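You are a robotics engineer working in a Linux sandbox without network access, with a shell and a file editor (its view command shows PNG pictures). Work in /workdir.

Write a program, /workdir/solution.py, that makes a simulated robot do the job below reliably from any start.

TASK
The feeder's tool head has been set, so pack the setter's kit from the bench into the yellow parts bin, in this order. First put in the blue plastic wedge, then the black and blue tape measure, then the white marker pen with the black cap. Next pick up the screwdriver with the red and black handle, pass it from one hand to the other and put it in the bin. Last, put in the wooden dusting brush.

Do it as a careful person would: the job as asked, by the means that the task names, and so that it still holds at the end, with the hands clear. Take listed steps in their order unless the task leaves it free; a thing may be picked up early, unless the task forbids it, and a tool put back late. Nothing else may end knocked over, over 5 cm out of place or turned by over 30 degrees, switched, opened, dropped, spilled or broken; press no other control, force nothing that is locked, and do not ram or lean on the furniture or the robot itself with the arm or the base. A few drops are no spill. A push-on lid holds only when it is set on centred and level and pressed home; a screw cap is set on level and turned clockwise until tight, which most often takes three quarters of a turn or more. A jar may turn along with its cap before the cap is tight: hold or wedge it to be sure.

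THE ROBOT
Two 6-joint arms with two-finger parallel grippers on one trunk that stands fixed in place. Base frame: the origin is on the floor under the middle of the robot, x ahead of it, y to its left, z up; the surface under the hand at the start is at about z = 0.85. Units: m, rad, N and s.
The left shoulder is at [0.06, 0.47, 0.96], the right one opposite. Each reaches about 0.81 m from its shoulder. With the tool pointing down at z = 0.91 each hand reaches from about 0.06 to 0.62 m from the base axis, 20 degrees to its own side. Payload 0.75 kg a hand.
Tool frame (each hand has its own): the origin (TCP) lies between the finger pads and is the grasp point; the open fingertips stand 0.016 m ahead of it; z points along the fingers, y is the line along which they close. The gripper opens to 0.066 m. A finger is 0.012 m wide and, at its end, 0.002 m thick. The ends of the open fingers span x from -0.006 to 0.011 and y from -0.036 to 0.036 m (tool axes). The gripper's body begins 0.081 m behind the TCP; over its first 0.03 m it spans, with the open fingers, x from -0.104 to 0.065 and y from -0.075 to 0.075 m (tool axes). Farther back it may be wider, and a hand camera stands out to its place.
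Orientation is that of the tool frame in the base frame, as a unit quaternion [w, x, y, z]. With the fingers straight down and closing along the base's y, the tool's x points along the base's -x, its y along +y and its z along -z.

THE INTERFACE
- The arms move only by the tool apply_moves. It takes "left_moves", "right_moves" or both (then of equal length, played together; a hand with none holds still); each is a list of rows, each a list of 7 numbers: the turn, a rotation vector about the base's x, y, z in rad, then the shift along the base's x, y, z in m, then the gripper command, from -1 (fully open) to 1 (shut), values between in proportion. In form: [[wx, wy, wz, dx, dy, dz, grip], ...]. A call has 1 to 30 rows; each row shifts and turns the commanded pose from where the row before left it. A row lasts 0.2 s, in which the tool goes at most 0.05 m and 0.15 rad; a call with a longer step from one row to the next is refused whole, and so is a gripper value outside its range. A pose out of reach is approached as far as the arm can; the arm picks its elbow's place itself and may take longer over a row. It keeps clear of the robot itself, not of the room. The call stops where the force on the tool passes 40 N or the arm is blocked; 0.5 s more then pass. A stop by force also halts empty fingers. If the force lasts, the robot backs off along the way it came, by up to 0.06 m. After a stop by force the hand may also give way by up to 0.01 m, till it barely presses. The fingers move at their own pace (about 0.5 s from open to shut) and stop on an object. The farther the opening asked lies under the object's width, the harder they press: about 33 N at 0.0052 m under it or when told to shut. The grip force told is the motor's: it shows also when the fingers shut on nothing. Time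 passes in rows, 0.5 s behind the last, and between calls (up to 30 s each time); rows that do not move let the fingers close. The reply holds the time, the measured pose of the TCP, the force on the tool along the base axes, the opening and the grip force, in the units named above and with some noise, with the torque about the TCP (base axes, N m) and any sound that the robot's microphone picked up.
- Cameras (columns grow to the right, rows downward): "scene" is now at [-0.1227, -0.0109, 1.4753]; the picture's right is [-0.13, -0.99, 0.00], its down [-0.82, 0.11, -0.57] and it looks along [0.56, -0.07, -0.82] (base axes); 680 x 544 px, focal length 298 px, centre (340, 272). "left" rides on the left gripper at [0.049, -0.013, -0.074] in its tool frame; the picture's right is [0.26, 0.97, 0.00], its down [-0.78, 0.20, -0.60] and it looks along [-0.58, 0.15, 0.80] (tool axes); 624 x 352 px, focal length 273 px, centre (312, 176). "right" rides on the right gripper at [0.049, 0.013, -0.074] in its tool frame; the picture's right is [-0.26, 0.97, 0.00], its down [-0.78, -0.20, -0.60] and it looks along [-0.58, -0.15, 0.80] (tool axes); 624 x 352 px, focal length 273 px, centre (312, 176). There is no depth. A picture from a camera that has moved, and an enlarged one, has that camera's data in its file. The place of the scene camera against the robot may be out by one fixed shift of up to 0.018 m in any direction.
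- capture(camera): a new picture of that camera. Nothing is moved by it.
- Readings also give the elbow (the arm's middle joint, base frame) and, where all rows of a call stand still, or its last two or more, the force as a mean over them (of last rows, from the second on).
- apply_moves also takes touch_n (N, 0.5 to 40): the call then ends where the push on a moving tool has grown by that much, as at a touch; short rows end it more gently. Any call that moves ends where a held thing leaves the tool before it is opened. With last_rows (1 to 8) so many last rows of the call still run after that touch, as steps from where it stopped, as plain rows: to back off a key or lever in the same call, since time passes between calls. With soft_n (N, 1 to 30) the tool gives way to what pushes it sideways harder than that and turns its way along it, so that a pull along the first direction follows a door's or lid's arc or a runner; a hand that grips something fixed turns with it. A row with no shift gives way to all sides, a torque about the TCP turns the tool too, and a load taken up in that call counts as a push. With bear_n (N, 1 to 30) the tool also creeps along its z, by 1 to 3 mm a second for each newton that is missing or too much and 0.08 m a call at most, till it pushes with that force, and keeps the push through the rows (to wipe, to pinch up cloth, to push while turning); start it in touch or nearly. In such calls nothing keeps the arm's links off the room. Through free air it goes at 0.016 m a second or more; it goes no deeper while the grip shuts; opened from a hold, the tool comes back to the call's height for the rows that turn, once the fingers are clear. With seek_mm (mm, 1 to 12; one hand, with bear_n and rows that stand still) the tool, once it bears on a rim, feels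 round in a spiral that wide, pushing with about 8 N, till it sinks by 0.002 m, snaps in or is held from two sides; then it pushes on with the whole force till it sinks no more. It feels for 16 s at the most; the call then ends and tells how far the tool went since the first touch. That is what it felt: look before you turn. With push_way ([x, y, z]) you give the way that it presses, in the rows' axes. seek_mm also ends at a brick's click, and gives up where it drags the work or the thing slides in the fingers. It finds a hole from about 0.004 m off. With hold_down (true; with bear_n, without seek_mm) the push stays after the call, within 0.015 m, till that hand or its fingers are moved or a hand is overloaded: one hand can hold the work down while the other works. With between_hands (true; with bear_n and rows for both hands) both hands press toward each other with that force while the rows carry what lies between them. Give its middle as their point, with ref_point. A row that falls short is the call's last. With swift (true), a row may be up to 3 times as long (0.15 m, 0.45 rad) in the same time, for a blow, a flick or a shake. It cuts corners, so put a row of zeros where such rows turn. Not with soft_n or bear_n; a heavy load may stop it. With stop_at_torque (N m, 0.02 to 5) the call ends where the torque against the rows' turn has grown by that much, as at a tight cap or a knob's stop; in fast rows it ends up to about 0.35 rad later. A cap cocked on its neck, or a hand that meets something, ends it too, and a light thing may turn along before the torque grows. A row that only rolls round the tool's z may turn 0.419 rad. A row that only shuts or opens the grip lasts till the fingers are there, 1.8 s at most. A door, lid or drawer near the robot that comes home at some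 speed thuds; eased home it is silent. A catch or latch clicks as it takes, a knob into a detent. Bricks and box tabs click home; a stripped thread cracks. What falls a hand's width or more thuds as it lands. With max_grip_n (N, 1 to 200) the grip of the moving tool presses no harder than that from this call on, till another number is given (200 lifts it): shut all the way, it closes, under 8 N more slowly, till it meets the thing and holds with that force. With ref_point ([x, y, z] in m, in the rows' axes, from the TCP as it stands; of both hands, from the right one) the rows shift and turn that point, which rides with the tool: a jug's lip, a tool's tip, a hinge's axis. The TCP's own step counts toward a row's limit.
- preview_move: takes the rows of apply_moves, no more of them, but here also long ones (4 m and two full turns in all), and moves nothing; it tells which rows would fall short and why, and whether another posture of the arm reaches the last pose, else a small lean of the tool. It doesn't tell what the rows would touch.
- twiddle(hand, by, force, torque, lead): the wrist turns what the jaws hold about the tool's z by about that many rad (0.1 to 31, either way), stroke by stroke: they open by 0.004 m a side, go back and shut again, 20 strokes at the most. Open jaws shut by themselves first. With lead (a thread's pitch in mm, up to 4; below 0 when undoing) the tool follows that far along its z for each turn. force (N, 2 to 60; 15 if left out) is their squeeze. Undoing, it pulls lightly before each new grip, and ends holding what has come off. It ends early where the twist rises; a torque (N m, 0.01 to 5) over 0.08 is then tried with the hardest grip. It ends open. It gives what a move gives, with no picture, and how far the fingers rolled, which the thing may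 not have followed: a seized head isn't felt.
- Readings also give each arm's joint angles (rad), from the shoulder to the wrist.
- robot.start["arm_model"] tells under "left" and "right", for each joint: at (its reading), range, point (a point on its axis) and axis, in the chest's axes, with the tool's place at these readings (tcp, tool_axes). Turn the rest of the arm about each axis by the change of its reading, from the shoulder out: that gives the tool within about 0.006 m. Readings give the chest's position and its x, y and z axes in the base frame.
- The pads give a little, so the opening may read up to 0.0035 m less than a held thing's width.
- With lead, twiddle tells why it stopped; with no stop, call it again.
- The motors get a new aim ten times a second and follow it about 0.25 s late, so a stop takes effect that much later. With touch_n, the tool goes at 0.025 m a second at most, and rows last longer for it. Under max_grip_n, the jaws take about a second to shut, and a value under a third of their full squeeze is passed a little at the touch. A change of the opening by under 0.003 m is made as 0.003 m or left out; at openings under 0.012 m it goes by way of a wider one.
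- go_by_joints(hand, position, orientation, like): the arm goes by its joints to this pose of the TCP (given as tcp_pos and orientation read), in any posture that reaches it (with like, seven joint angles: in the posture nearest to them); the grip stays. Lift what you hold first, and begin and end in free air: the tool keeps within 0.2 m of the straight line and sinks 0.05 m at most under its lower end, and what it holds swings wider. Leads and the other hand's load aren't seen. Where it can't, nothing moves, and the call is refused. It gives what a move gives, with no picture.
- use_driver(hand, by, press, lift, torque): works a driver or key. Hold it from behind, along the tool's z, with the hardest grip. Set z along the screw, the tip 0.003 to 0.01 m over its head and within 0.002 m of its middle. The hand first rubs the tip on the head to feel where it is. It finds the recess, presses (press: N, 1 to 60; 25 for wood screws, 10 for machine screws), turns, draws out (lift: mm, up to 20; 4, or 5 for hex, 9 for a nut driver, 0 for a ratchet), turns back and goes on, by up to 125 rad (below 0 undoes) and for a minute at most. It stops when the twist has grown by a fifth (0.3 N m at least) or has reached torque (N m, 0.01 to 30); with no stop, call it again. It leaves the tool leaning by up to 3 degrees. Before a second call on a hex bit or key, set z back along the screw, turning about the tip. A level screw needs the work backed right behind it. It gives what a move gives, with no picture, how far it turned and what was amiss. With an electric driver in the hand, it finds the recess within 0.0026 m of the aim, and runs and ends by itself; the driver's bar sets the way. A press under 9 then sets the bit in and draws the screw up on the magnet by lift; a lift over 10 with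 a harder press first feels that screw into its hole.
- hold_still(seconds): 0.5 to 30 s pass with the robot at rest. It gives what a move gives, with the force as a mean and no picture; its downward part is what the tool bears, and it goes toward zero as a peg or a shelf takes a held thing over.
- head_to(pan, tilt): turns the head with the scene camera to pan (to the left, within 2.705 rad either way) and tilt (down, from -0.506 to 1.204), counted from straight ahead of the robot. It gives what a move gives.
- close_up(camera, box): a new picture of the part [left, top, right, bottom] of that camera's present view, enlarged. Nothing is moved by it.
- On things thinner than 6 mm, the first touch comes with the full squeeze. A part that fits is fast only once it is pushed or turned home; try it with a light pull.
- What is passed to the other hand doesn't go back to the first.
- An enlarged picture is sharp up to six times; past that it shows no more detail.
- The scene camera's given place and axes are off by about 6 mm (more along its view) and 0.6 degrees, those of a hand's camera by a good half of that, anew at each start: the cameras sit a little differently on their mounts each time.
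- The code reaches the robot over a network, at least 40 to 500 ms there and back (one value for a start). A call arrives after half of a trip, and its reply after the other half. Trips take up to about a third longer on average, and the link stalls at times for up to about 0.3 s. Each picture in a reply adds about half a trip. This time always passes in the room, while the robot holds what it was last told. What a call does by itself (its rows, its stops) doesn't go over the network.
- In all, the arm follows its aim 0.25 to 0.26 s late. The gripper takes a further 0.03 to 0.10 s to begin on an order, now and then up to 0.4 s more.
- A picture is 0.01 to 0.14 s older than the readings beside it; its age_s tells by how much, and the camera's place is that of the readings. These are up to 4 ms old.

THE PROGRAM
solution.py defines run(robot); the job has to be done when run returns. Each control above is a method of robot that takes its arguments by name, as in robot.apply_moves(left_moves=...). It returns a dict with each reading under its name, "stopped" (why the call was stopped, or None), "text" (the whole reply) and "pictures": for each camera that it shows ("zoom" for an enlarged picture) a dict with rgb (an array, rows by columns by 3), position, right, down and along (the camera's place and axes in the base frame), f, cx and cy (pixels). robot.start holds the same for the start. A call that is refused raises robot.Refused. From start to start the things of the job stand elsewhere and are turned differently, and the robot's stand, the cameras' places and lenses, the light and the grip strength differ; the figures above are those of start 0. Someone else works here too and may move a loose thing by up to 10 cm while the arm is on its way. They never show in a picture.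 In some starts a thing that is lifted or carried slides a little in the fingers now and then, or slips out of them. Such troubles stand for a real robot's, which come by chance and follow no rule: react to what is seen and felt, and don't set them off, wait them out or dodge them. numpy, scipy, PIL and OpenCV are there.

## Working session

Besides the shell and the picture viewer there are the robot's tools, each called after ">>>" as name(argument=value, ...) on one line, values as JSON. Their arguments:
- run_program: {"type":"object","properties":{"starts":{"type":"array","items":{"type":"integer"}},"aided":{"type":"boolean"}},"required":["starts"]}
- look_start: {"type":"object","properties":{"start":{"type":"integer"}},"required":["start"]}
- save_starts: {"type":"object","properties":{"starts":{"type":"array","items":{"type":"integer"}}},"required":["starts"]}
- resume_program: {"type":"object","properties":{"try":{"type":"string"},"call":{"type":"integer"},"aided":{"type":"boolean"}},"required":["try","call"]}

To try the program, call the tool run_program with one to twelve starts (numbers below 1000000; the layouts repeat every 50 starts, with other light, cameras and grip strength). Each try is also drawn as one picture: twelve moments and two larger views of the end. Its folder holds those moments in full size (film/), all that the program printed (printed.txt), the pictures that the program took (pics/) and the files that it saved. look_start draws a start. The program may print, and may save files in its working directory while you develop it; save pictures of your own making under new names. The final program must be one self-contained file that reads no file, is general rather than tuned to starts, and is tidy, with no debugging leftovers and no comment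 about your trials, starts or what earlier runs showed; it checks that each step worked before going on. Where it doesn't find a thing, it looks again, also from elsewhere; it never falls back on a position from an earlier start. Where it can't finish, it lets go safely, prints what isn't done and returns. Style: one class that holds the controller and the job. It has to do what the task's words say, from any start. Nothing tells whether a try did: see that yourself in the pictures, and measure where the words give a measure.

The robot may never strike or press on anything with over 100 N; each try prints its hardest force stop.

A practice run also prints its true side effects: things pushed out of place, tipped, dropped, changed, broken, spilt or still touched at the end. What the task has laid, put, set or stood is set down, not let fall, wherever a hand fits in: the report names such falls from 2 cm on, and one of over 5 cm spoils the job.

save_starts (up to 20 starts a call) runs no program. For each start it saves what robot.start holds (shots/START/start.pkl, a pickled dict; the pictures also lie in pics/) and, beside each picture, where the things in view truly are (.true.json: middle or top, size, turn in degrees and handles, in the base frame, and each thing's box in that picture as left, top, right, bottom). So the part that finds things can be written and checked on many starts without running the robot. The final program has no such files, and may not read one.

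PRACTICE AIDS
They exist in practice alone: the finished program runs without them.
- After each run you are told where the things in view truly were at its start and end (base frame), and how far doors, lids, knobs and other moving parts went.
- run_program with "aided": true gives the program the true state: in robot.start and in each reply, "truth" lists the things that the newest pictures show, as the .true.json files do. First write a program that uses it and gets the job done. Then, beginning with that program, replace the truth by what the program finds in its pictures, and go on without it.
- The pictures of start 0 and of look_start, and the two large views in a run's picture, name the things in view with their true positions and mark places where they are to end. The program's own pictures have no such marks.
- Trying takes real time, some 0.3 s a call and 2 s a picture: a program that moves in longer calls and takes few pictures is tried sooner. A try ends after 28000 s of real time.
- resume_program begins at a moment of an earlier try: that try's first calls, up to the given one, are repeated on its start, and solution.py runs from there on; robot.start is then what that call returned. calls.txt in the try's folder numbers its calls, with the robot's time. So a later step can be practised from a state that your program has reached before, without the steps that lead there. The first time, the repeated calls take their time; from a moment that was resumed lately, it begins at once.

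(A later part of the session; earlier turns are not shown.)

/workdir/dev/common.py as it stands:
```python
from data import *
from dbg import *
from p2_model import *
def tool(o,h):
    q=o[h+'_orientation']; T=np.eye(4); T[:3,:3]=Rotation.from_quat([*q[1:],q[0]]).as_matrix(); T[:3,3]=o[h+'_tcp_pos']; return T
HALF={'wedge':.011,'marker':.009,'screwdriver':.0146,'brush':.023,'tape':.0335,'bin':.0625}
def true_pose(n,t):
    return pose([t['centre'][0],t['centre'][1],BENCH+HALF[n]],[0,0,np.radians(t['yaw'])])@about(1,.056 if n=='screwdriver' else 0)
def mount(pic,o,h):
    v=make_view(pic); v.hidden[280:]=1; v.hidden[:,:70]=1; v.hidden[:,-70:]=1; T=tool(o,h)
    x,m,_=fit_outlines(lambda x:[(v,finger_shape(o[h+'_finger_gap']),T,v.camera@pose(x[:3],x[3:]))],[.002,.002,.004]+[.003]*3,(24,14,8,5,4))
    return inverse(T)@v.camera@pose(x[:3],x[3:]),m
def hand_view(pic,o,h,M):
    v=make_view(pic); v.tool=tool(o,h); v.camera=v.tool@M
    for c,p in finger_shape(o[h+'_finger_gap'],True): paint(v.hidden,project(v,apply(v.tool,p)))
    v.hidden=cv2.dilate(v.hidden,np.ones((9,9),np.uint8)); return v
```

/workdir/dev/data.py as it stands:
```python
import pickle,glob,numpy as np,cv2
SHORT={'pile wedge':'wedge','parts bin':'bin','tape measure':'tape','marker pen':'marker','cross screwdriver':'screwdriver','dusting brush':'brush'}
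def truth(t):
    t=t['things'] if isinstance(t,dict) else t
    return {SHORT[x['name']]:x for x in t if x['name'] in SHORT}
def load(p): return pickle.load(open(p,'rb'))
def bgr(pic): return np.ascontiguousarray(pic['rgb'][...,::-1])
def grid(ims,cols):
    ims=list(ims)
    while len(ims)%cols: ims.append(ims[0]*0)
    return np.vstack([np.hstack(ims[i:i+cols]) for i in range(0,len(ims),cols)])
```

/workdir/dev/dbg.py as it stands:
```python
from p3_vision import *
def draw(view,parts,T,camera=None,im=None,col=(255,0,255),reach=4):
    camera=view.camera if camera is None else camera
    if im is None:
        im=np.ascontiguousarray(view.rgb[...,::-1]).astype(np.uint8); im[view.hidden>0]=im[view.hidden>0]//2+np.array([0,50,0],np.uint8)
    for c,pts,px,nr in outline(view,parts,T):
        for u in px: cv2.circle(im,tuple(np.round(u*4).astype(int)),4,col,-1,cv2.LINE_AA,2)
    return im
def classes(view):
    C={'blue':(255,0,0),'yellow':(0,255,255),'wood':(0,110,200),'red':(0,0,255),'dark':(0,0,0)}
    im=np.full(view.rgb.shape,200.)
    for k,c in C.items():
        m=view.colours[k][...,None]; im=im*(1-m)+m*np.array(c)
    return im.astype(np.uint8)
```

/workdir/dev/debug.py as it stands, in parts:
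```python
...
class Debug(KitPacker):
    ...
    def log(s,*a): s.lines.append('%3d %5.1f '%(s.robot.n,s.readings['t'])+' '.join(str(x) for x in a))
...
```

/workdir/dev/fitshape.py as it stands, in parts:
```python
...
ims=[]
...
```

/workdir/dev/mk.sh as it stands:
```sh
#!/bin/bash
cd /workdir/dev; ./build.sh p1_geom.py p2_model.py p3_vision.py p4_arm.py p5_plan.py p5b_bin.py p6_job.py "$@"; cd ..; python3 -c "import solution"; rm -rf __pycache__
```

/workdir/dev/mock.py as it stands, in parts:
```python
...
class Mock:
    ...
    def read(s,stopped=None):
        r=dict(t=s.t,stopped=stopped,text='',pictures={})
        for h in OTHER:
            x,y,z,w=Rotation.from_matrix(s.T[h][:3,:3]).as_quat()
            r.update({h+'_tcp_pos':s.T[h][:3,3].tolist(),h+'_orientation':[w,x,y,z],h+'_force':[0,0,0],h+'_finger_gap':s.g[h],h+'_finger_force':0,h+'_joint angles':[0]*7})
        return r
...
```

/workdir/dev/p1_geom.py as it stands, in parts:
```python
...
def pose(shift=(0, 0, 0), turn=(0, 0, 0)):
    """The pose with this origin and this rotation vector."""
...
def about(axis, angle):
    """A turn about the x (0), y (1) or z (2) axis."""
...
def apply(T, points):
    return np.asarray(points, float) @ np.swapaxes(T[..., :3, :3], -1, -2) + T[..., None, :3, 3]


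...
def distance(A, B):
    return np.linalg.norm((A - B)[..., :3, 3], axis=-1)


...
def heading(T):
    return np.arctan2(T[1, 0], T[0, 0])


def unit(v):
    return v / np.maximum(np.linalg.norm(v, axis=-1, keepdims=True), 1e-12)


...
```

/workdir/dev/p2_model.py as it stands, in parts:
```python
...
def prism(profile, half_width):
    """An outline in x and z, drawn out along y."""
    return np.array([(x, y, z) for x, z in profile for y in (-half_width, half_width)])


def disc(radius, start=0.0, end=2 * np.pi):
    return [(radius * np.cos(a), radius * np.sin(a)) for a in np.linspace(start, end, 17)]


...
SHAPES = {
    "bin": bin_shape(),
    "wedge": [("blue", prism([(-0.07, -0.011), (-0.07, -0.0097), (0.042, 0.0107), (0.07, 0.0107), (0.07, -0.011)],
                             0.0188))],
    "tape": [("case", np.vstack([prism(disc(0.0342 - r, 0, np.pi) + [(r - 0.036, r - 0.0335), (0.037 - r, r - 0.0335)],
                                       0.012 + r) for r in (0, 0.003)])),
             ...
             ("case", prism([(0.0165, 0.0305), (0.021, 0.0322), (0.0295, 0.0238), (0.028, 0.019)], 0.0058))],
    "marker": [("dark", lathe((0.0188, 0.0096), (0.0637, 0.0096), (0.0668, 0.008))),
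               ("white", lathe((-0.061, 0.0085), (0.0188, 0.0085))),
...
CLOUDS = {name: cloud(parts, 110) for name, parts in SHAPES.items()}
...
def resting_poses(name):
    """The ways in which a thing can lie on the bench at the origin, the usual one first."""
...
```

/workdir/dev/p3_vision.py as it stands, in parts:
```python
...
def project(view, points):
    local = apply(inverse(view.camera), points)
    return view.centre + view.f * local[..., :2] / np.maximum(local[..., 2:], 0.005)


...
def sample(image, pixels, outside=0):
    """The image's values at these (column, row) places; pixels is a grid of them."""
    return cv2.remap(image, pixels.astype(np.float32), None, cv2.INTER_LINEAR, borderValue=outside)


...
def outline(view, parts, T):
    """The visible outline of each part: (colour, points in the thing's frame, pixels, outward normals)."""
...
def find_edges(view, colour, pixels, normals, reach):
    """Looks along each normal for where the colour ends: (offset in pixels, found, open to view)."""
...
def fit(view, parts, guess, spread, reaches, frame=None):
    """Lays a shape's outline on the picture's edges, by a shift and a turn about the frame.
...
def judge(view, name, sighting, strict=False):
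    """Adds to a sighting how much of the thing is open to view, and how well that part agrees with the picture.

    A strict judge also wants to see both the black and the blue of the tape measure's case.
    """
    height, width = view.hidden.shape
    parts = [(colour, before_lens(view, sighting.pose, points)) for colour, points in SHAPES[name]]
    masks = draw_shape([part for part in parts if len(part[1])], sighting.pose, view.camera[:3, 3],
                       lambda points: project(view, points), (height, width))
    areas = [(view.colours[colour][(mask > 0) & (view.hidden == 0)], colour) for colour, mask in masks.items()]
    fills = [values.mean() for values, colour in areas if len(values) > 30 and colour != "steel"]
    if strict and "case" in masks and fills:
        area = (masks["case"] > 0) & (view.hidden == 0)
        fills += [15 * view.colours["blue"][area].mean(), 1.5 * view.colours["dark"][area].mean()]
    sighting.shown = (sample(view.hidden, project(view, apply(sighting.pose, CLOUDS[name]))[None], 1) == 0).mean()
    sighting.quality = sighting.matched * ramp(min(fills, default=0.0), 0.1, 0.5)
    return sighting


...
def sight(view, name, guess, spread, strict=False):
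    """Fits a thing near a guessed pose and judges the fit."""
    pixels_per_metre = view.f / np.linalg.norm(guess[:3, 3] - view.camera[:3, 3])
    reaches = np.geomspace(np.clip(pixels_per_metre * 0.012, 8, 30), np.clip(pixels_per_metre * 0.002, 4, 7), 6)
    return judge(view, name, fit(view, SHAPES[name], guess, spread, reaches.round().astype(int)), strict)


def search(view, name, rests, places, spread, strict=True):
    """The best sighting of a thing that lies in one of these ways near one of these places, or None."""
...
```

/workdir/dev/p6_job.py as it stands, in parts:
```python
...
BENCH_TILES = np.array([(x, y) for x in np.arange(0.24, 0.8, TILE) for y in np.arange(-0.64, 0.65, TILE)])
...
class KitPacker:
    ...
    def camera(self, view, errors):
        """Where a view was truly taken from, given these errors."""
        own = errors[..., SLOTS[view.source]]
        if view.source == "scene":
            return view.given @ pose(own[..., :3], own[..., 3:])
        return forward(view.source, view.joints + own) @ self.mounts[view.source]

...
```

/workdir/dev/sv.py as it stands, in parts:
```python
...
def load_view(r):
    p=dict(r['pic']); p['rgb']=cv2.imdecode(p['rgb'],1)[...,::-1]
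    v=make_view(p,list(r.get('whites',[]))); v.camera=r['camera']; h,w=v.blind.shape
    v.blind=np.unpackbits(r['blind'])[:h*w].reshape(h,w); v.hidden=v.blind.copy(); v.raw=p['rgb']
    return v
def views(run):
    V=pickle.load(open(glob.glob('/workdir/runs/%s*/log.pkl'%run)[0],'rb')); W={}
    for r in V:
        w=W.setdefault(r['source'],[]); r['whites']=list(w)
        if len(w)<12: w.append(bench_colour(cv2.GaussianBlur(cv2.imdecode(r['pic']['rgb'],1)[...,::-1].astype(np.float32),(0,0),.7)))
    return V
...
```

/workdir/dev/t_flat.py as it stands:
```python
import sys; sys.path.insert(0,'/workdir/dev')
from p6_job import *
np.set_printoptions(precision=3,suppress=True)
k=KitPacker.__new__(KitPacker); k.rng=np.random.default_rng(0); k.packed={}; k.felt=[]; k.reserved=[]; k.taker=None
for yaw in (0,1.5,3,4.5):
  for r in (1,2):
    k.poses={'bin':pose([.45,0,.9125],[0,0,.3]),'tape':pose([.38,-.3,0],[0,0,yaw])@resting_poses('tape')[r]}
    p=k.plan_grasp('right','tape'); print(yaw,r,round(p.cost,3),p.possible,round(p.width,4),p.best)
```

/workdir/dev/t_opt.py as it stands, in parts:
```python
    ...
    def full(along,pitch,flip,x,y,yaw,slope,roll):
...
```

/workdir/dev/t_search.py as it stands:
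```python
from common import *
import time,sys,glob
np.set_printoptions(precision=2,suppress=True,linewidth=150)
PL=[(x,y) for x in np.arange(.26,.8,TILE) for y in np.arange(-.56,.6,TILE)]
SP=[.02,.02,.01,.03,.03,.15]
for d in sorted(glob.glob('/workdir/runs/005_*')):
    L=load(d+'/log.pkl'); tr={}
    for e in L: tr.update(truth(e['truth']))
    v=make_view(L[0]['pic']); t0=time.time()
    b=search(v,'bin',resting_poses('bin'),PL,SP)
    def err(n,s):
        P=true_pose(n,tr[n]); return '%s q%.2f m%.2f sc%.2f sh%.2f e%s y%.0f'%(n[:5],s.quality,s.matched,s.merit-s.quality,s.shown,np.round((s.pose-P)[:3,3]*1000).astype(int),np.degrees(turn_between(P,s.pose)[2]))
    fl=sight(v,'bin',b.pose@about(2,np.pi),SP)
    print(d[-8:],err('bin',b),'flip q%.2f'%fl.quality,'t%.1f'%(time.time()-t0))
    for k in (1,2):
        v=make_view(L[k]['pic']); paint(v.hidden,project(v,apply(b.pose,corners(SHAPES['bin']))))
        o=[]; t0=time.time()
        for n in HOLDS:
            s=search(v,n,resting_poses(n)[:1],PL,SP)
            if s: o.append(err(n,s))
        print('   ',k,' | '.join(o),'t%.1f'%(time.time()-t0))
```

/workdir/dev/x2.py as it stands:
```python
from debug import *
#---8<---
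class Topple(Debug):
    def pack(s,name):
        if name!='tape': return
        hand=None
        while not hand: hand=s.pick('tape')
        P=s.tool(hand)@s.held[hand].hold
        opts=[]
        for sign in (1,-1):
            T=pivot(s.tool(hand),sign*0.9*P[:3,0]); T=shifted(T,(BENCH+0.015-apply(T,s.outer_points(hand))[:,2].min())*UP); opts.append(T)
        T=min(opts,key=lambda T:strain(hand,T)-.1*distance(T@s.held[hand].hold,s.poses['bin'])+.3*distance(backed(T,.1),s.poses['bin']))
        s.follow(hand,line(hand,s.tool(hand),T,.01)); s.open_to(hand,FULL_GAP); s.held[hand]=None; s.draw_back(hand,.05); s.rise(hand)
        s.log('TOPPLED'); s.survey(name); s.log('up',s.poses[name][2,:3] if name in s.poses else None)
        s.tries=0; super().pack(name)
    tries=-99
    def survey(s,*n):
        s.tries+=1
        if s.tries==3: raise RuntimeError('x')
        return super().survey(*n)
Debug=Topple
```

```bash
cd /workdir; cat runs/025_start5/log.txt | grep 'grip\|ease\|PICK\|LOST\|hold tape\|stop\|INSP\|REL\|TOPP\|discover tape\|text' | cut -c1-110 | head -60; cd dev; python3 sv.py 025_start5 36,47,49,52 2 560
```

```text
  7   6.5   discover tape False
  8   6.5   discover tape True
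  8   6.5 PICK tape
 21  52.8   discover tape True
 21  52.8 PICK tape
 27  65.5   discover tape False
 29  73.3   discover tape True
 29  73.3 PICK tape
 35  80.6   discover tape True
 35  80.6 PICK tape
 41  92.6   discover tape False
 42  95.1 grip right 62 -> 62.0 0.1
 49 101.1 ease right [-1 -1  1] [ 0.2 -0.1  0.1] F [0.5, 0.2, 7.9]
 51 103.8 grip right 0 -> 31.6 29.1
 52 103.8    stop: stopped in row 3 (right hand): the held thing left the tool; the commanded pose is now the
 53 106.6 LOST right
 53 106.6 PICK tape
 55 108.7   discover tape False
 56 108.7   discover tape True
 62 126.3   discover tape True
 62 126.3 PICK tape
 66 133.1   discover tape True
 68 136.6   discover tape True
 69 139.3 grip right 62 -> 61.9 0.2
 76 145.4 ease right [0 0 1] [ 0.3 -0.2 -0. ] F [-1.2, 0.6, 7.2]
 78 148.1 grip right 0 -> 31.7 28.7
 79 148.1    stop: stopped in row 3 (right hand): the held thing left the tool; the commanded pose is now the
 80 150.8 LOST right
 80 150.8 PICK tape
 82 156.4   discover tape False
 83 156.4   discover tape True
 87 167.3   discover tape True
 87 167.3 PICK tape
 93 180.5   discover tape True
 93 180.5 PICK tape
100 190.5 grip right 62 -> 62.0 0.1
107 196.5 ease right [-1 -1  1] [ 0.2 -0.1 -0. ] F [-1.3, 0.7, 8.2]
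109 199.5 grip right 0 -> 31.6 29.5
111 200.7 hold tape q0.52 moved [-2  0  0] [-0.  -0.5  0. ] gap 31.6 ERR [-2  3  1] yaw -1 slope -1/1
116 208.0 TOPPLED
118 214.1   discover tape False
119 214.1   discover tape True
119 214.1 PICK tape
133 239.5 ease right [-1  0  1] [ 0.4 -0.2  0. ] F [-0.3, 0.8, 7.9]
134 241.0 grip right 0 -> 0.0 21.4
140 247.3   discover tape True
140 247.3 PICK tape
154 267.1 ease right [-2 -1 -1] [ 0.2 -0.4  0.1] F [2.0, 0.8, 7.5]
156 269.8 grip right 0 -> 60.2 29.0
158 271.0 hold tape q0.62 moved [0 0 0] [ 0.  -0.3 -0.1] gap 60.3 ERR [ 2  2 -1] yaw 1 slope 0/91
159 271.0    stop: stopped in row 25 (right hand): the held thing left the tool; the commanded pose is now th
159 271.0    text: heard: thud
163 284.6   discover tape False
164 284.6   discover tape False
172 316.8 INSPECT tape False | fell -884 tilt 178
172 316.8 PICK tape
```

View /workdir/tmp/a.png

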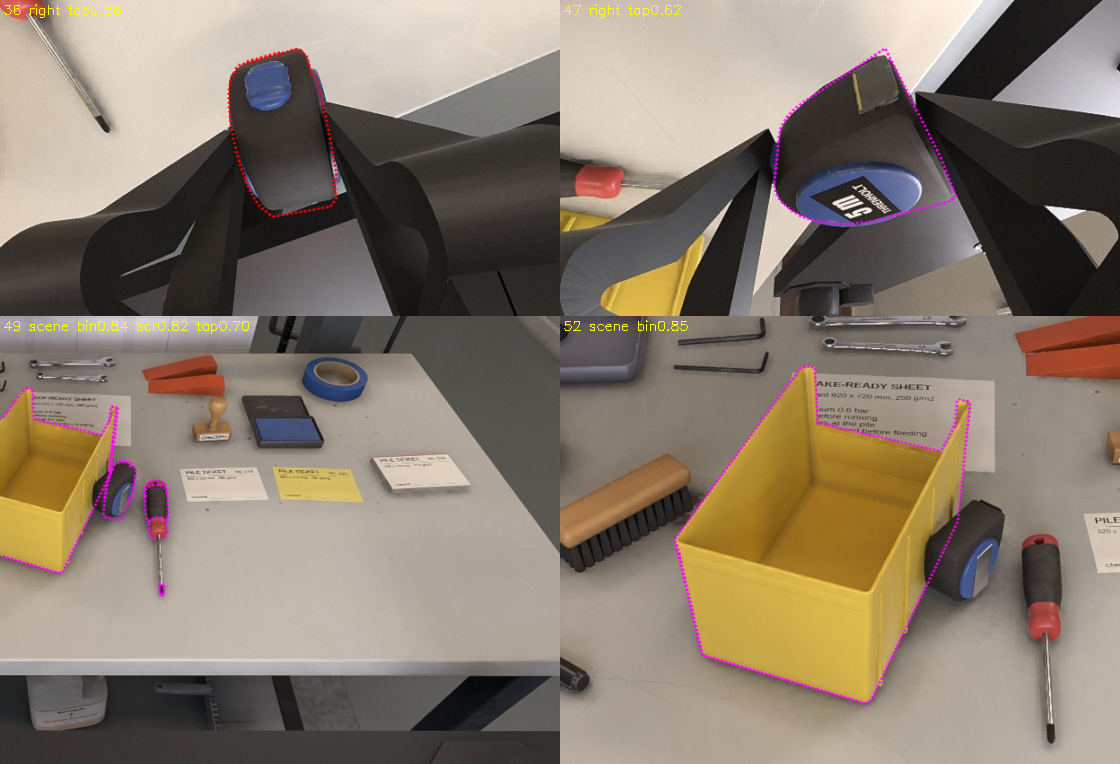

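```bash
cd /workdir/dev; python3 - <<'E'
import sys
from sv import *
V=views('025_start5'); ims=[]
for i in (7,9,10,11,13,14,16,17,24,25,31,41):
    r=V[i]; v=load_view(r); ss=[s for s in r['seen'] if s[0]=='tape']; s=ss[0]; v.camera=s[1]
    px=project(v,apply(s[3],CLOUDS['tape'])); c=px.mean(0); h=np.ptp(px,axis=0).max()*.7
    im=np.clip(255*(v.raw[...,::-1]/255.)**0.6,0,255).astype(np.uint8); k=280/(2*h)
    M=np.array([[k,0,140-k*c[0]],[0,k,140-k*c[1]]]); im=cv2.warpAffine(im,M,(280,280),flags=cv2.INTER_CUBIC)
    for _,_,p,_ in outline(v,SHAPES['tape'],s[3]):
        for q in p: cv2.circle(im,tuple(int(x) for x in M@[*q,1]),1,(255,0,255),-1)
    cv2.putText(im,'%d '%i+' '.join('%.2f'%s[4] for s in ss[:4]),(3,14),0,.45,(0,0,255),1); ims.append(im)
cv2.imwrite('/workdir/tmp/a.png',np.vstack([np.hstack(ims[i:i+4]) for i in (0,4,8)]))
E
cat fitshape.py | head -60
```

```text
import sys; sys.path.insert(0,'dev')
from data import *
from dbg import *
from shapes_p import *
from scipy.optimize import least_squares
import copy,json
P=copy.deepcopy(P0)
D=[]
for s in (0,2,3,5,7,8,10,12):
    L=load(f'runs/005_start{s}/log.pkl'); T=truth(L[0]['truth'])
    V={SHORT[e['tag']]:make_view(e['pic']) for e in L[3:]}
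    D.append(Record(s=s,V=V,T={n:true_pose(n,T[n]) for n in V},E=np.eye(4)))
names=list(P)
for it in range(4):
    S={n:make(n,P[n]) for n in P}
    for d in D:
        if it==0:
            # coarse start from centroids
            best=None
            for n,v in d.V.items():
                if n!='bin':
                    for c,vs in S['bin']: pass
            A=[];b=[]
            for n,c in (('wedge','blue'),('tape','case'),('screwdriver','red'),('brush','wood')):
                v=d.V[n]; m=np.zeros(v.hidden.shape,np.uint8)
                for cc,vs in S[n]:
                    if cc==c: paint(m,project(v,apply(d.T[n],vs)))
                r=cv2.matchTemplate(np.pad(v.colours[c]-.5,70).astype('f4'),m.astype('f4'),cv2.TM_CCORR)
                o=np.array(np.unravel_index(r.argmax(),r.shape))[::-1]-70
                A.append(n); b.append(project(v,d.T[n][None,:3,3])[0]+o)
            f=lambda x: np.concatenate([project(d.V[n],d.T[n][None,:3,3],d.V[n].camera@pose(x[:3],x[3:]))[0]-u for n,u in zip(A,b)]+[x[:3]/.005,x[3:]/.005])
            x=least_squares(f,np.zeros(6),loss='soft_l1').x; d.E=pose(x[:3],x[3:]); d.T0=dict(d.T)
        def scene(x):
            return [(d.V[n],S[n],d.T0[n]@pose([x[6+3*i],x[7+3*i],0],[0,0,x[8+3*i]]),d.V[n].camera@d.E@pose(x[:3],x[3:6])) for i,n in enumerate(names)]
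        x,m,_=fit_outlines(scene,[.005]*3+[.005]*3+[.0004,.0004,.005]*6,(20,12,8,6,4) if it==0 else (8,6,4))
        for (v,_,T,c),n in zip(scene(x),names): d.T[n]=T
        d.E=d.E@pose(x[:3],x[3:6])
        if it==3: print(d.s,'matched %.2f'%m,(d.E[:3,3]*1000).round(1),np.degrees(turn_between(np.eye(4),d.E)).round(2))
    for n in names:
        keys=list(P[n]); marks=[]
        for d in D:
            v=d.V[n]; cam=v.camera@d.E
            for k,part in enumerate(S[n]):
                if part[0] in('white','steel'): continue
                for c,pts,px,nr in outline(v,S[n],d.T[n],cam,3.0):
                    if c!=part[0]: continue
                    own=np.abs((project(v,apply(d.T[n],part[1]),cam)@nr.T).max(0)-(px*nr).sum(1))<.01
                    off,found,free=find_edges(v,c,px,nr,8); ok=found&own
                    marks.append((v,cam,d.T[n],k,nr[ok],((px*nr).sum(1)+off)[ok]))
        x0=np.array([P0[n][k] for k in keys])
        def f(x):
            s=make(n,dict(zip(keys,x)))
            return np.concatenate([(project(v,apply(T,s[k][1]),cam)@nr.T).max(0)-e for v,cam,T,k,nr,e in marks]+[(x-x0)/.002])
        r=least_squares(f,np.array([P[n][k] for k in keys]),loss='cauchy',x_scale=.001,diff_step=None,max_nfev=15)
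        P[n]=dict(zip(keys,r.x))
        if it==3: print(n,'med %.2f'%np.median(abs(r.fun)),{k:round(float(v),4) for k,v in P[n].items()})
json.dump(P,open('dev/shapes.json','w'))
S={n:make(n,P[n]) for n in P}
ims=[]
for d in (D[1],D[5]):
```

View /workdir/tmp/a.png

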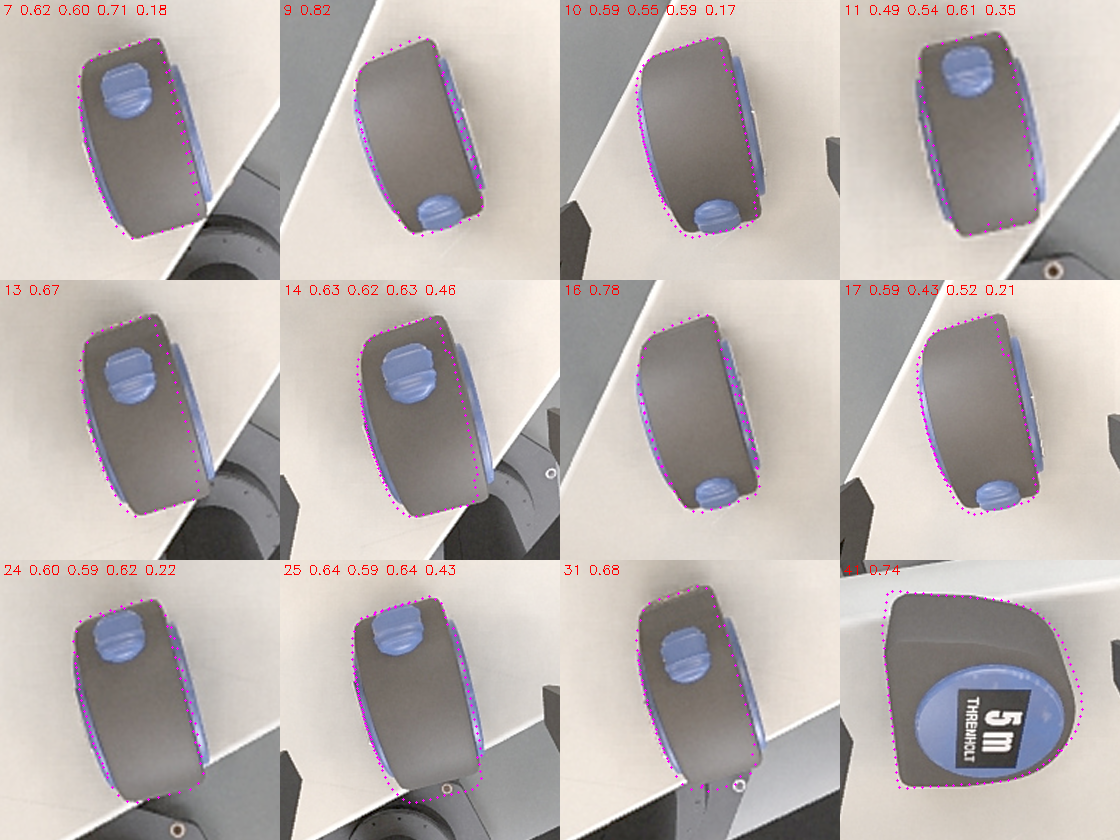

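```bash
cd /workdir/dev; cat > fittape.py <<'E'
import sys,glob,pickle
from sv import *
from scipy.optimize import least_squares
D=[]
for d in sorted(glob.glob('/workdir/runs/02[1-5]_start*'))+sorted(glob.glob('/workdir/runs/018_start*')):
    for i,r in enumerate(views(d.split('/')[-1]+'/..'[:0])) if False else enumerate(views(d.split('/')[-1])):
        t=r['truth'].get('tape'); ss=[s for s in r['seen'] if s[0]=='tape' and s[5]>.8 and s[4]>.45]
        if not t or not ss or r['source']=='scene': continue
        s=max(ss,key=lambda s:s[4]); v=load_view(r); v.camera=s[1]; T=s[3]
        if distance(v.camera,T)>.24: continue
        held=any(h[0]=='tape' for h in r['held'].values())
        D.append(Record(v=v,T=T,tag=(d[-11:],i),yaw=t['yaw'],tilt=t['tilt'],held=held))
        v.raw=None; v.colours={k:v.colours[k] for k in ('case','blue','dark')}
print(len(D)); pickle.dump(D,open('/workdir/tmp/tapeviews.pkl','wb'))
E
sed -i "s#glob.glob('/workdir/runs/%s\*/log.pkl'%run)\[0\]#(glob.glob('/workdir/runs/%s/log.pkl'%run)+glob.glob('/workdir/runs/%s*/log.pkl'%run))[0]#" sv.py; time python3 fittape.py; ls -la ../tmp/tapeviews.pkl
```

```text
228
-rw-r--r-- 1 agent agent 1302254993 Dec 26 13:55 ../tmp/tapeviews.pkl
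real	0m25.172s
user	0m16.943s
sys	0m5.582s
```

```bash
cd /workdir/dev; cat > fittape2.py <<'E'
import sys,pickle
from sv import *
from scipy.optimize import least_squares
D=pickle.load(open('/workdir/tmp/tapeviews.pkl','rb'))
P0=dict(R=.0342,x0=-.036,x1=.037,z0=-.0335,w=.015,r=.003,rc=.002,hr=.0235,hw=.018,hw2=.018,hx=0.,hz=0.,ba=.85,bh=.0378,bw=.0058,cz=0.,cx=0.)
def make(p):
    p=Record(**p)
    def prof(e):
        return [(x+p.cx,z+p.cz) for x,z in disc(p.R-e,0,np.pi)]+[(p.x0+e,p.z0+e+p.rc),(p.x0+e+p.rc,p.z0+e),(p.x1-e,p.z0+e+p.rc),(p.x1-e-p.rc,p.z0+e)]
    hub=prism([(x+p.hx,z+p.hz) for x,z in disc(p.hr)],1.); hub[:,1]=np.where(hub[:,1]>0,p.hw,-p.hw2)
    b=[(r*np.cos(p.ba+a),r*np.sin(p.ba+a)) for r,a in ((.033,-.27),(p.bh,-.15),(p.bh,.15),(.033,.27))]
    return [('case',np.vstack([prism(prof(0),p.w-p.r),prism(prof(p.r),p.w)])),('case',hub),('case',prism(b,p.bw))]
FL=about(2,np.pi)
def button(d,T):
    c=apply(T,[[.0245,0,.028]])[0]; n=T[:3,:3]@[.66,0,.75]
    if n@unit(d.v.camera[:3,3]-c)<.25: return None
    return float(sample(d.v.colours['blue'],project(d.v,c[None])[None])[0,0])
E=[]
for d in D:
    up=abs(d.T[2,2])>.8
    if up:
        if np.cos(heading(d.T)-np.radians(d.yaw))<0: d.T=d.T@FL
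        E.append(d)
    else:
        b=[button(d,d.T),button(d,d.T@FL)]
        if (b[1] or 0)>.5 or b[0] is not None and b[0]<.2: d.T=d.T@FL
        if any(x is not None for x in b): E.append(d)
print(len(E),'button',np.round([b for b in (button(d,d.T) for d in E) if b is not None],1))
D=E[::2]; P=dict(P0); keys=list(P); x0=np.array([P0[k] for k in keys]); sc=np.array([.1 if k=='ba' else .002 for k in keys])
def q(S):
    out=[]
    for d in E:
        ppm=d.v.f/distance(d.T,d.v.camera); re=np.geomspace(np.clip(ppm*.012,8,30),np.clip(ppm*.002,4,7),6).round().astype(int)
        s=fit(d.v,S,d.T,[.012,.012,.006,.03,.03,.12],re); d.N=s.pose; out.append(s.matched)
    return np.round(np.percentile(out,[5,25,50,75]),2)
print('old',q(SHAPES['tape']))
for it in range(7):
    S=make(P); print(it,q(S)); marks=[]
    for d in D:
        T=d.N; v=d.v; ppm=v.f/distance(T,v.camera)
        for c,pts,px,nr in outline(v,S,T):
            off,found,free=find_edges(v,c,px,nr,int(ppm*.004)); found&=free
            k=np.argmin([np.abs((project(v,apply(T,p))@nr.T).max(0)-(px*nr).sum(1)).mean() for _,p in S])
            J=((project(v,apply(T@pose(1e-4*np.eye(6)[:,:3],1e-4*np.eye(6)[:,3:]),pts))-px)*nr).sum(-1).T/1e-4/ppm
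            if found.any(): marks.append((id(d),v,T,k,nr[found],((px*nr).sum(1)+off)[found],ppm,J[found]))
    def res(x):
        s=make(dict(zip(keys,x))); return np.concatenate([((project(v,apply(T,s[k][1]))@nr.T).max(0)-e)/ppm for _,v,T,k,nr,e,ppm,J in marks])
    x=np.array([P[k] for k in keys]); r=res(x); A=np.array([(res(x+sc*.01*e)-r)/.01 for e in np.eye(len(x))]).T
    ids=np.concatenate([np.full(len(m[5]),m[0]) for m in marks]); Jp=np.vstack([m[7] for m in marks])
    w=1/(1+(r/.001)**2)**2/.003**2; H=np.eye(len(x)); g=(x-x0)/sc
    for i in np.unique(ids):
        m=ids==i; a,j,ww=A[m],Jp[m],w[m][:,None]; K=np.linalg.inv(j.T@(ww*j)+np.diag(1/np.array([.003,.003,.003,.03,.03,.03])**2)); B=a.T@(ww*j)
        H+=a.T@(ww*a)-B@K@B.T; g+=a.T@(ww[:,0]*r[m])-B@K@(j.T@(ww[:,0]*r[m]))
    for k in ('z0',): H[keys.index(k),keys.index(k)]+=1e6
    x=x-1.3*sc*np.linalg.solve(H,g); P=dict(zip(keys,x))
print({k:round(float(v),4) for k,v in P.items()}); print(q(make(P)))
ims=[]; S=make(P)
for d in E[3::len(E)//12][:12]:
    v=d.v; px=project(v,apply(d.N,CLOUDS['tape'])); c=px.mean(0); h=np.ptp(px,axis=0).max()*.62
    im=np.clip(255*(v.rgb[...,::-1]/255.)**0.6,0,255).astype(np.uint8); k=280/(2*h)
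    M=np.array([[k,0,140-k*c[0]],[0,k,140-k*c[1]]]); im=cv2.warpAffine(im,M,(280,280),flags=cv2.INTER_CUBIC)
    for _,_,p,_ in outline(v,S,d.N):
        for q_ in p: cv2.circle(im,tuple(int(x) for x in M@[*q_,1]),1,(255,0,255),-1)
    ims.append(im)
cv2.imwrite('/workdir/tmp/a.png',np.vstack([np.hstack(ims[i:i+4]) for i in (0,4,8)]))
E
time python3 fittape2.py
```

```text
168 button [1.  0.7 1.  1.  1.  0.  0.  1.  1.  0.  0.  0.  1.  1.  1.  1.  0.  1.
 1.  1.  1.  1.  1.  1.  0.  1.  1.  1.  1.  1.  1.  0.5 1.  1.  0.  0.
 0.  0.  0.  0.  0.  0.  1.  1.  1.  1.  1.  0.9 0.7 1.  1.  1.  1.  1.
 1.  1.  0.  1.  1.  1.  1.  1.  1.  1.  1.  1.  1.  1.  1.  1.  1.  1.
 1.  1.  1.  1.  1.  1.  1.  1.  1.  1.  1.  1.  0.  0.  1.  1.  1.  1.
 1.  0.8 0.  1.  1.  1.  1.  0.6 1.  1.  1.  1.  1.  1.  1.  1.  1.  0.
 0.  0.  1.  0.  1.  1.  0.  1.  1.  0.  0.  1.  1.  1.  1.  1.  1.  1.
 1.  1.  1.  1.  1.  1.  0.  1.  1.  1.  1.  0.  0.  0. ]
old [0.52 0.63 0.69 0.78]
0 [0.59 0.74 0.8  0.9 ]
1 [0.64 0.79 0.88 0.95]
2 [0.73 0.83 0.92 0.96]
3 [0.73 0.83 0.93 0.96]
4 [0.71 0.84 0.93 0.97]
5 [0.71 0.83 0.93 0.98]
6 [0.72 0.83 0.93 0.98]
{'R': 0.0339, 'x0': -0.0344, 'x1': 0.0369, 'z0': -0.0335, 'w': 0.0156, 'r': 0.0026, 'rc': 0.0022, 'hr': 0.025, 'hw': 0.0185, 'hw2': 0.0186, 'hx': -0.0, 'hz': -0.0002, 'ba': 0.7993, 'bh': 0.0375, 'bw': 0.0068, 'cz': -0.0008, 'cx': 0.0009}
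[0.72 0.84 0.93 0.98]
real	0m33.107s
user	0m29.554s
sys	0m1.609s
```

View /workdir/tmp/a.png

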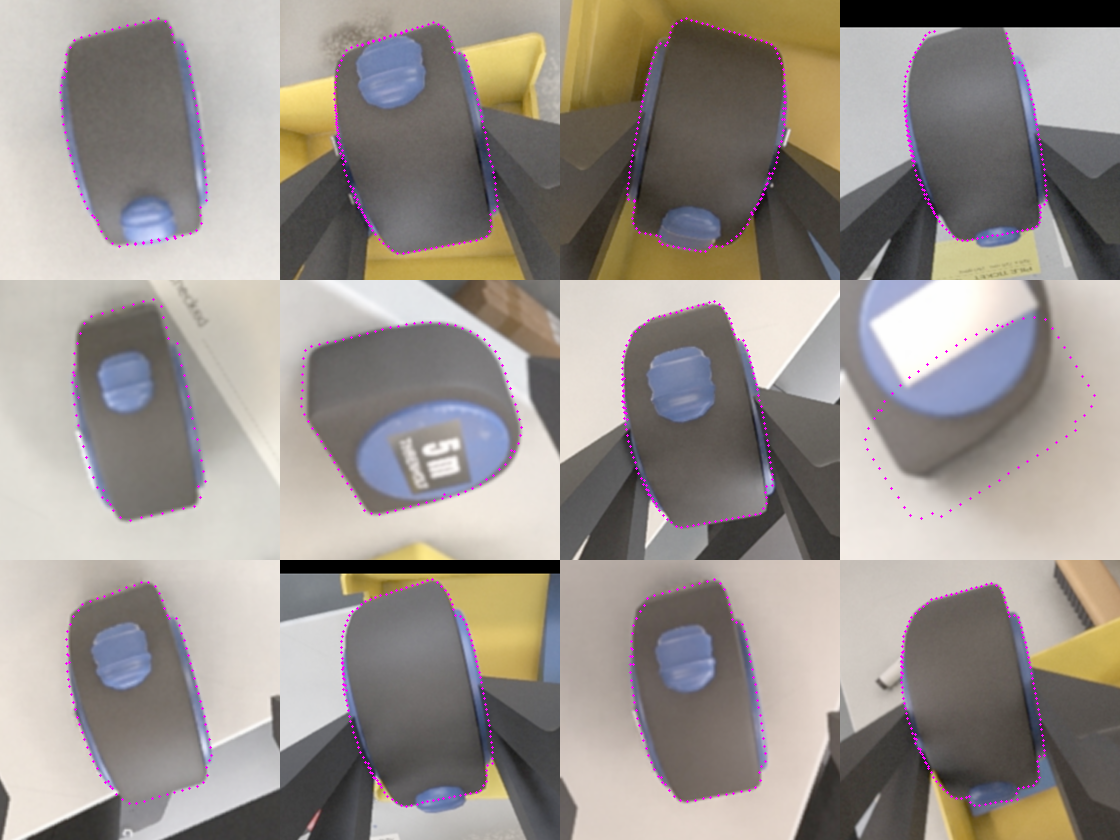

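```bash
cd /workdir/dev; python3 - <<'E'
s=open('p2_model.py').read()
a=s.index('    "tape": [("case"'); b=s.index('    "marker": [("dark", lathe')
s=s[:a]+'''    "tape": [("case", np.vstack([prism(disc(0.0336 - r, 0, np.pi) + [(r - 0.0342, r - 0.033), (0.036 - r, r - 0.033)],
                                       0.013 + r) for r in (0, 0.0026)])),
             ("case", prism(disc(0.025), 0.0185)),
             ("blue", prism([(0.016, 0.029), (0.0218, 0.0305), (0.0298, 0.0228), (0.0285, 0.0167)], 0.0065))],
'''+s[b:]
open('p2_model.py','w').write(s)
s=open('p3_vision.py').read()
s=s.replace('''        area = (masks["case"] > 0) & (view.hidden == 0)
''','''        area = np.any(list(masks.values()), 0) & (view.hidden == 0)
''')
open('p3_vision.py','w').write(s)
E
cat > t_tape.py <<'E'
import sys,glob
from sv import *
FL=about(2,np.pi); R={'scene':[],'hand':[],'held':[]}
for d in sorted(glob.glob('/workdir/runs/021_start*'))+sorted(glob.glob('/workdir/runs/018_start*'))+sorted(glob.glob('/workdir/runs/025_start*')):
    for i,r in enumerate(views(d.split('/')[-1])):
        t=r['truth'].get('tape'); ss=[s for s in r['seen'] if s[0]=='tape' and s[5]>.7 and s[4]>.4]
        if not t or not ss: continue
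        s=max(ss,key=lambda s:s[4]); v=load_view(r); v.camera=s[1]; T=s[3]
        v.hidden=np.unpackbits(s[6])[:v.blind.size].reshape(v.blind.shape)
        if abs(T[2,2])<.8 or abs(t['tilt']-90)<45: continue
        if np.cos(heading(T)-np.radians(t['yaw']))<0: T=T@FL
        held=any(h[0]=='tape' for h in r['held'].values())
        q=[sight(v,'tape',G,[.012,.012,.006,.03,.03,.12],st).quality for G,st in ((T,False),(T,True),(T@FL,False))]
        R['scene' if r['source']=='scene' else 'held' if held else 'hand'].append((s[4],*q))
        if q[1]<.6 and s[4]>.6: print(d[-11:],i,r['source'],held,round(s[4],2),np.round(q,2),round(distance(T,v.camera),2))
for k,a in R.items():
    a=np.array(a); print(k,len(a),'old/new/strict/flipped',np.percentile(a,[5,25,50,90],axis=0).T.round(2).tolist(),'flip wins',(a[:,3]>a[:,1]).sum())
E
python3 t_tape.py
```

```text
021_start17 25 right True 0.62 [0.   0.   0.84] 0.11
021_start18 24 right True 0.77 [0.   0.   0.82] 0.09
021_start18 26 right True 0.77 [0.   0.   0.57] 0.1
/021_start5 33 left True 0.61 [0.   0.   0.85] 0.11
/021_start5 36 left True 0.61 [0.   0.   0.82] 0.11
/021_start9 32 right True 0.65 [0.   0.   0.35] 0.11
018_start11 24 right True 0.7 [0.   0.   0.85] 0.11
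018_start11 25 right True 0.69 [0.   0.   0.84] 0.11
018_start12 45 right True 0.7 [0.   0.   0.84] 0.1
018_start12 47 right True 0.74 [0.32 0.32 0.  ] 0.1
018_start14 14 right False 0.92 [0.31 0.31 0.93] 0.41
018_start14 25 right False 1.0 [0.48 0.48 0.93] 0.42
018_start15 24 right True 0.62 [0.  0.  0.8] 0.11
/018_start7 27 right True 0.64 [0.   0.   0.88] 0.11
/018_start7 38 left True 0.76 [0.   0.   0.68] 0.11
/018_start8 25 right True 0.72 [0.   0.   0.86] 0.1
/018_start8 26 right True 0.76 [0.   0.   0.85] 0.1
/018_start8 28 right True 0.69 [0.   0.   0.79] 0.1
scene 23 old/new/strict/flipped [[0.45, 0.83, 0.87, 0.99], [0.09, 0.8, 0.89, 0.93], [0.09, 0.8, 0.89, 0.93], [0.0, 0.0, 0.0, 0.0]] flip wins 2
hand 90 old/new/strict/flipped [[0.57, 0.64, 0.71, 0.96], [0.77, 0.86, 0.92, 0.98], [0.77, 0.86, 0.92, 0.98], [0.0, 0.0, 0.0, 0.0]] flip wins 6
held 62 old/new/strict/flipped [[0.54, 0.59, 0.64, 0.77], [0.0, 0.0, 0.58, 0.87], [0.0, 0.0, 0.58, 0.87], [0.0, 0.0, 0.0, 0.85]] flip wins 29
```

```bash
cd /workdir/dev; rm ../tmp/tapeviews.pkl; cat > t_q.py <<'E'
import sys,glob,pickle,collections
import numpy as np
R=collections.defaultdict(list)
for d in [x for a in sys.argv[1:] for x in sorted(glob.glob('/workdir/runs/%s_start*'%a))]:
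    for i,r in enumerate(pickle.load(open(d+'/log.pkl','rb'))):
        best={}
        for s in r['seen']:
            if s[5]>.55: best.setdefault(s[0],[]).append(s)
        for n,ss in best.items():
            s=max(ss,key=lambda s:s[4]); held=any(h[0]==n for h in r['held'].values())
            dist=np.linalg.norm((s[1]-s[3])[:3,3]); k='scene' if r['source']=='scene' else 'held' if held else 'near' if dist<.25 else 'far'
            R[n,k].append(s[4])
for k in sorted(R): print(k,len(R[k]),np.percentile(R[k],[5,15,25,50,75]).round(2))
E
python3 t_q.py 018 021; python3 t_search.py 2>&1 | tail -8
```

```text
('bin', 'far') 274 [0.7  0.88 0.93 0.98 0.99]
('bin', 'scene') 421 [0.69 0.78 0.83 0.88 0.95]
('brush', 'far') 97 [0.73 0.87 0.9  0.93 0.97]
('brush', 'held') 59 [0.73 0.79 0.83 0.96 0.99]
('brush', 'near') 50 [0.8  0.9  0.93 0.98 1.  ]
('brush', 'scene') 24 [0.79 0.92 0.95 0.97 0.98]
('marker', 'far') 48 [0.17 0.68 0.71 0.83 0.92]
('marker', 'held') 26 [0.14 0.35 0.45 0.72 0.78]
('marker', 'near') 46 [0.58 0.67 0.76 0.85 0.9 ]
('marker', 'scene') 18 [0.87 0.88 0.89 0.91 0.93]
('screwdriver', 'far') 60 [0.72 0.76 0.82 0.88 0.9 ]
('screwdriver', 'held') 94 [0.3  0.58 0.67 0.77 0.82]
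('screwdriver', 'near') 40 [0.77 0.78 0.82 0.86 0.9 ]
('screwdriver', 'scene') 37 [0.   0.1  0.12 0.71 0.88]
('tape', 'far') 34 [0.57 0.7  0.85 0.92 0.96]
('tape', 'held') 63 [0.35 0.55 0.57 0.62 0.71]
('tape', 'near') 52 [0.57 0.61 0.63 0.7  0.75]
('tape', 'scene') 32 [0.   0.18 0.35 0.58 0.88]
('wedge', 'far') 22 [0.85 0.92 0.93 0.97 1.  ]
('wedge', 'held') 45 [0.68 0.75 0.84 0.96 1.  ]
('wedge', 'near') 50 [1. 1. 1. 1. 1.]
('wedge', 'scene') 16 [0.87 0.91 0.95 0.98 1.  ]
Traceback (most recent call last):
  File "/workdir/dev/t_search.py", line 9, in <module>
    v=make_view(L[0]['pic']); t0=time.time()
TypeError: make_view() missing 1 required positional argument: 'whites'
```

```bash
cd /workdir/dev; cat > t_disc.py <<'E'
import sys,glob
from sv import *
from p6_job import BENCH_TILES
name=sys.argv[1]
for d in [x for a in sys.argv[2:] for x in sorted(glob.glob('/workdir/runs/%s_start*'%a))]:
    V=views(d.split('/')[-1]); out=[]
    for i,r in enumerate(V):
        t=r['truth'].get(name)
        if r['source']!='scene' or not t or not any(s[0]==name for s in r['seen']) or i==0 or name in r['packed']: continue
        v=load_view(r); px=project(v,[t['centre']])[0]
        if not(0<px[0]<v.blind.shape[1] and 0<px[1]<v.blind.shape[0]): continue
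        pl=BENCH_TILES[np.linalg.norm(BENCH_TILES-t['centre'][:2],axis=1)<.3]; sp=[.012,.012,.006,.03,.03,.12]; rests=resting_poses(name)
        s=search(v,name,rests[:1],pl,sp); a=s.quality if s else 0
        s2=search(v,name,rests,pl,sp)
        f=lambda s:'none' if s is None else '%.2f up%d yaw%d'%(s.quality,round(s.pose[2,2]),(np.degrees(heading(s.pose))-t['yaw']+180)%360-180)
        out.append('[%d tilt%d: %s | %s]'%(i,t['tilt'],f(s),f(s2)))
    print(d[-11:],*out[:4])
E
python3 t_disc.py tape 018 021 022 023 025
```

```text
018_start10 [2 tilt1: 0.85 up1 yaw-3 | 0.85 up1 yaw-3]
018_start11 [2 tilt1: 0.89 up1 yaw-1 | 0.89 up1 yaw-1]
018_start12 [2 tilt1: 0.86 up1 yaw-2 | 0.86 up1 yaw-2]
018_start14 [2 tilt1: 0.84 up1 yaw0 | 0.84 up1 yaw0]
018_start15 [2 tilt1: 0.89 up1 yaw0 | 0.89 up1 yaw0]
/018_start5 [2 tilt1: 0.91 up1 yaw0 | 0.91 up1 yaw0]
/018_start7 [2 tilt1: 0.82 up1 yaw3 | 0.82 up1 yaw3]
/018_start8 [2 tilt1: 0.80 up1 yaw0 | 0.80 up1 yaw0]
021_start12 [2 tilt1: 0.84 up1 yaw-2 | 0.84 up1 yaw-2]
021_start13 [2 tilt1: 0.93 up1 yaw-1 | 0.93 up1 yaw-1]
021_start16 [2 tilt1: 0.78 up1 yaw7 | 0.78 up1 yaw7]
021_start17 [2 tilt1: 0.90 up1 yaw-4 | 0.90 up1 yaw-4]
021_start18 [2 tilt1: 0.91 up1 yaw0 | 0.91 up1 yaw0]
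021_start19 [2 tilt1: 0.79 up1 yaw-6 | 0.79 up1 yaw-6]
/021_start5 [2 tilt1: 0.91 up1 yaw0 | 0.91 up1 yaw0]
/021_start9 [2 tilt1: 0.79 up1 yaw3 | 0.79 up1 yaw3]
/022_start0 [2 tilt1: 0.83 up1 yaw0 | 0.83 up1 yaw0] [14 tilt90: 0.39 up1 yaw-49 | 0.88 up0 yaw0] [19 tilt90: 0.37 up1 yaw167 | 0.83 up0 yaw-1]
/022_start1 [2 tilt1: 0.91 up1 yaw0 | 0.91 up1 yaw0] [18 tilt90: 0.75 up1 yaw0 | 0.86 up0 yaw0] [25 tilt90: 0.57 up1 yaw-9 | 0.90 up0 yaw-179] [32 tilt90: 0.59 up1 yaw-4 | 0.62 up0 yaw176]
/022_start2 [1 tilt1: 0.82 up1 yaw-1 | 0.82 up1 yaw-1] [2 tilt1: 0.85 up1 yaw-3 | 0.57 up0 yaw136] [10 tilt90: 0.41 up1 yaw-21 | 0.90 up0 yaw178] [11 tilt90: 0.43 up1 yaw96 | 0.79 up0 yaw6]
/022_start3 [2 tilt1: 0.88 up1 yaw-1 | 0.88 up1 yaw-1] [20 tilt90: 0.41 up1 yaw128 | 0.86 up0 yaw0] [25 tilt90: 0.23 up1 yaw166 | 0.93 up0 yaw1] [32 tilt90: 0.43 up1 yaw-163 | 0.90 up0 yaw0]
/023_start3 [2 tilt1: 0.90 up1 yaw-1 | 0.90 up1 yaw-1] [18 tilt90: 0.44 up1 yaw129 | 0.86 up0 yaw0] [23 tilt90: 0.37 up1 yaw153 | 0.93 up0 yaw2] [31 tilt90: 0.30 up1 yaw-31 | 0.81 up0 yaw0]
/023_start5 [2 tilt1: 0.91 up1 yaw0 | 0.91 up1 yaw0] [14 tilt90: 0.51 up1 yaw107 | 0.91 up0 yaw0] [19 tilt90: 0.40 up1 yaw99 | 0.96 up0 yaw0] [24 tilt90: 0.53 up1 yaw130 | 0.96 up0 yaw0]
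025_start13 [2 tilt1: 0.93 up1 yaw-1 | 0.93 up1 yaw-1] [11 tilt90: 0.44 up1 yaw119 | 0.94 up0 yaw0]
/025_start3 [2 tilt1: 0.88 up1 yaw-1 | 0.88 up1 yaw-1] [16 tilt90: 0.32 up1 yaw-115 | 0.96 up0 yaw-2]
/025_start5 [2 tilt1: 0.93 up1 yaw0 | 0.93 up1 yaw0] [19 tilt1: 0.67 up1 yaw-4 | 0.67 up1 yaw-4] [27 tilt1: 0.76 up1 yaw1 | 0.76 up1 yaw1] [38 tilt90: 0.37 up1 yaw-148 | 0.88 up0 yaw0]
```

```bash
cd /workdir/dev; python3 t_flat.py | head -3; ./mk.sh debug.py x2.py
```

```text
0 1 0.019 True 0.0619 [-0.001  0.066 -0.001 -0.382 -0.028 -0.05  -2.691  0.031  0.012]
0 2 0.018 True 0.0634 [ 0.     0.064  0.001 -0.525 -0.028 -0.051 -3.235  0.028 -0.003]
1.5 1 0.022 True 0.0634 [ 0.001  0.409  0.001  0.601  0.026 -0.046  3.221  0.009  0.013]
```

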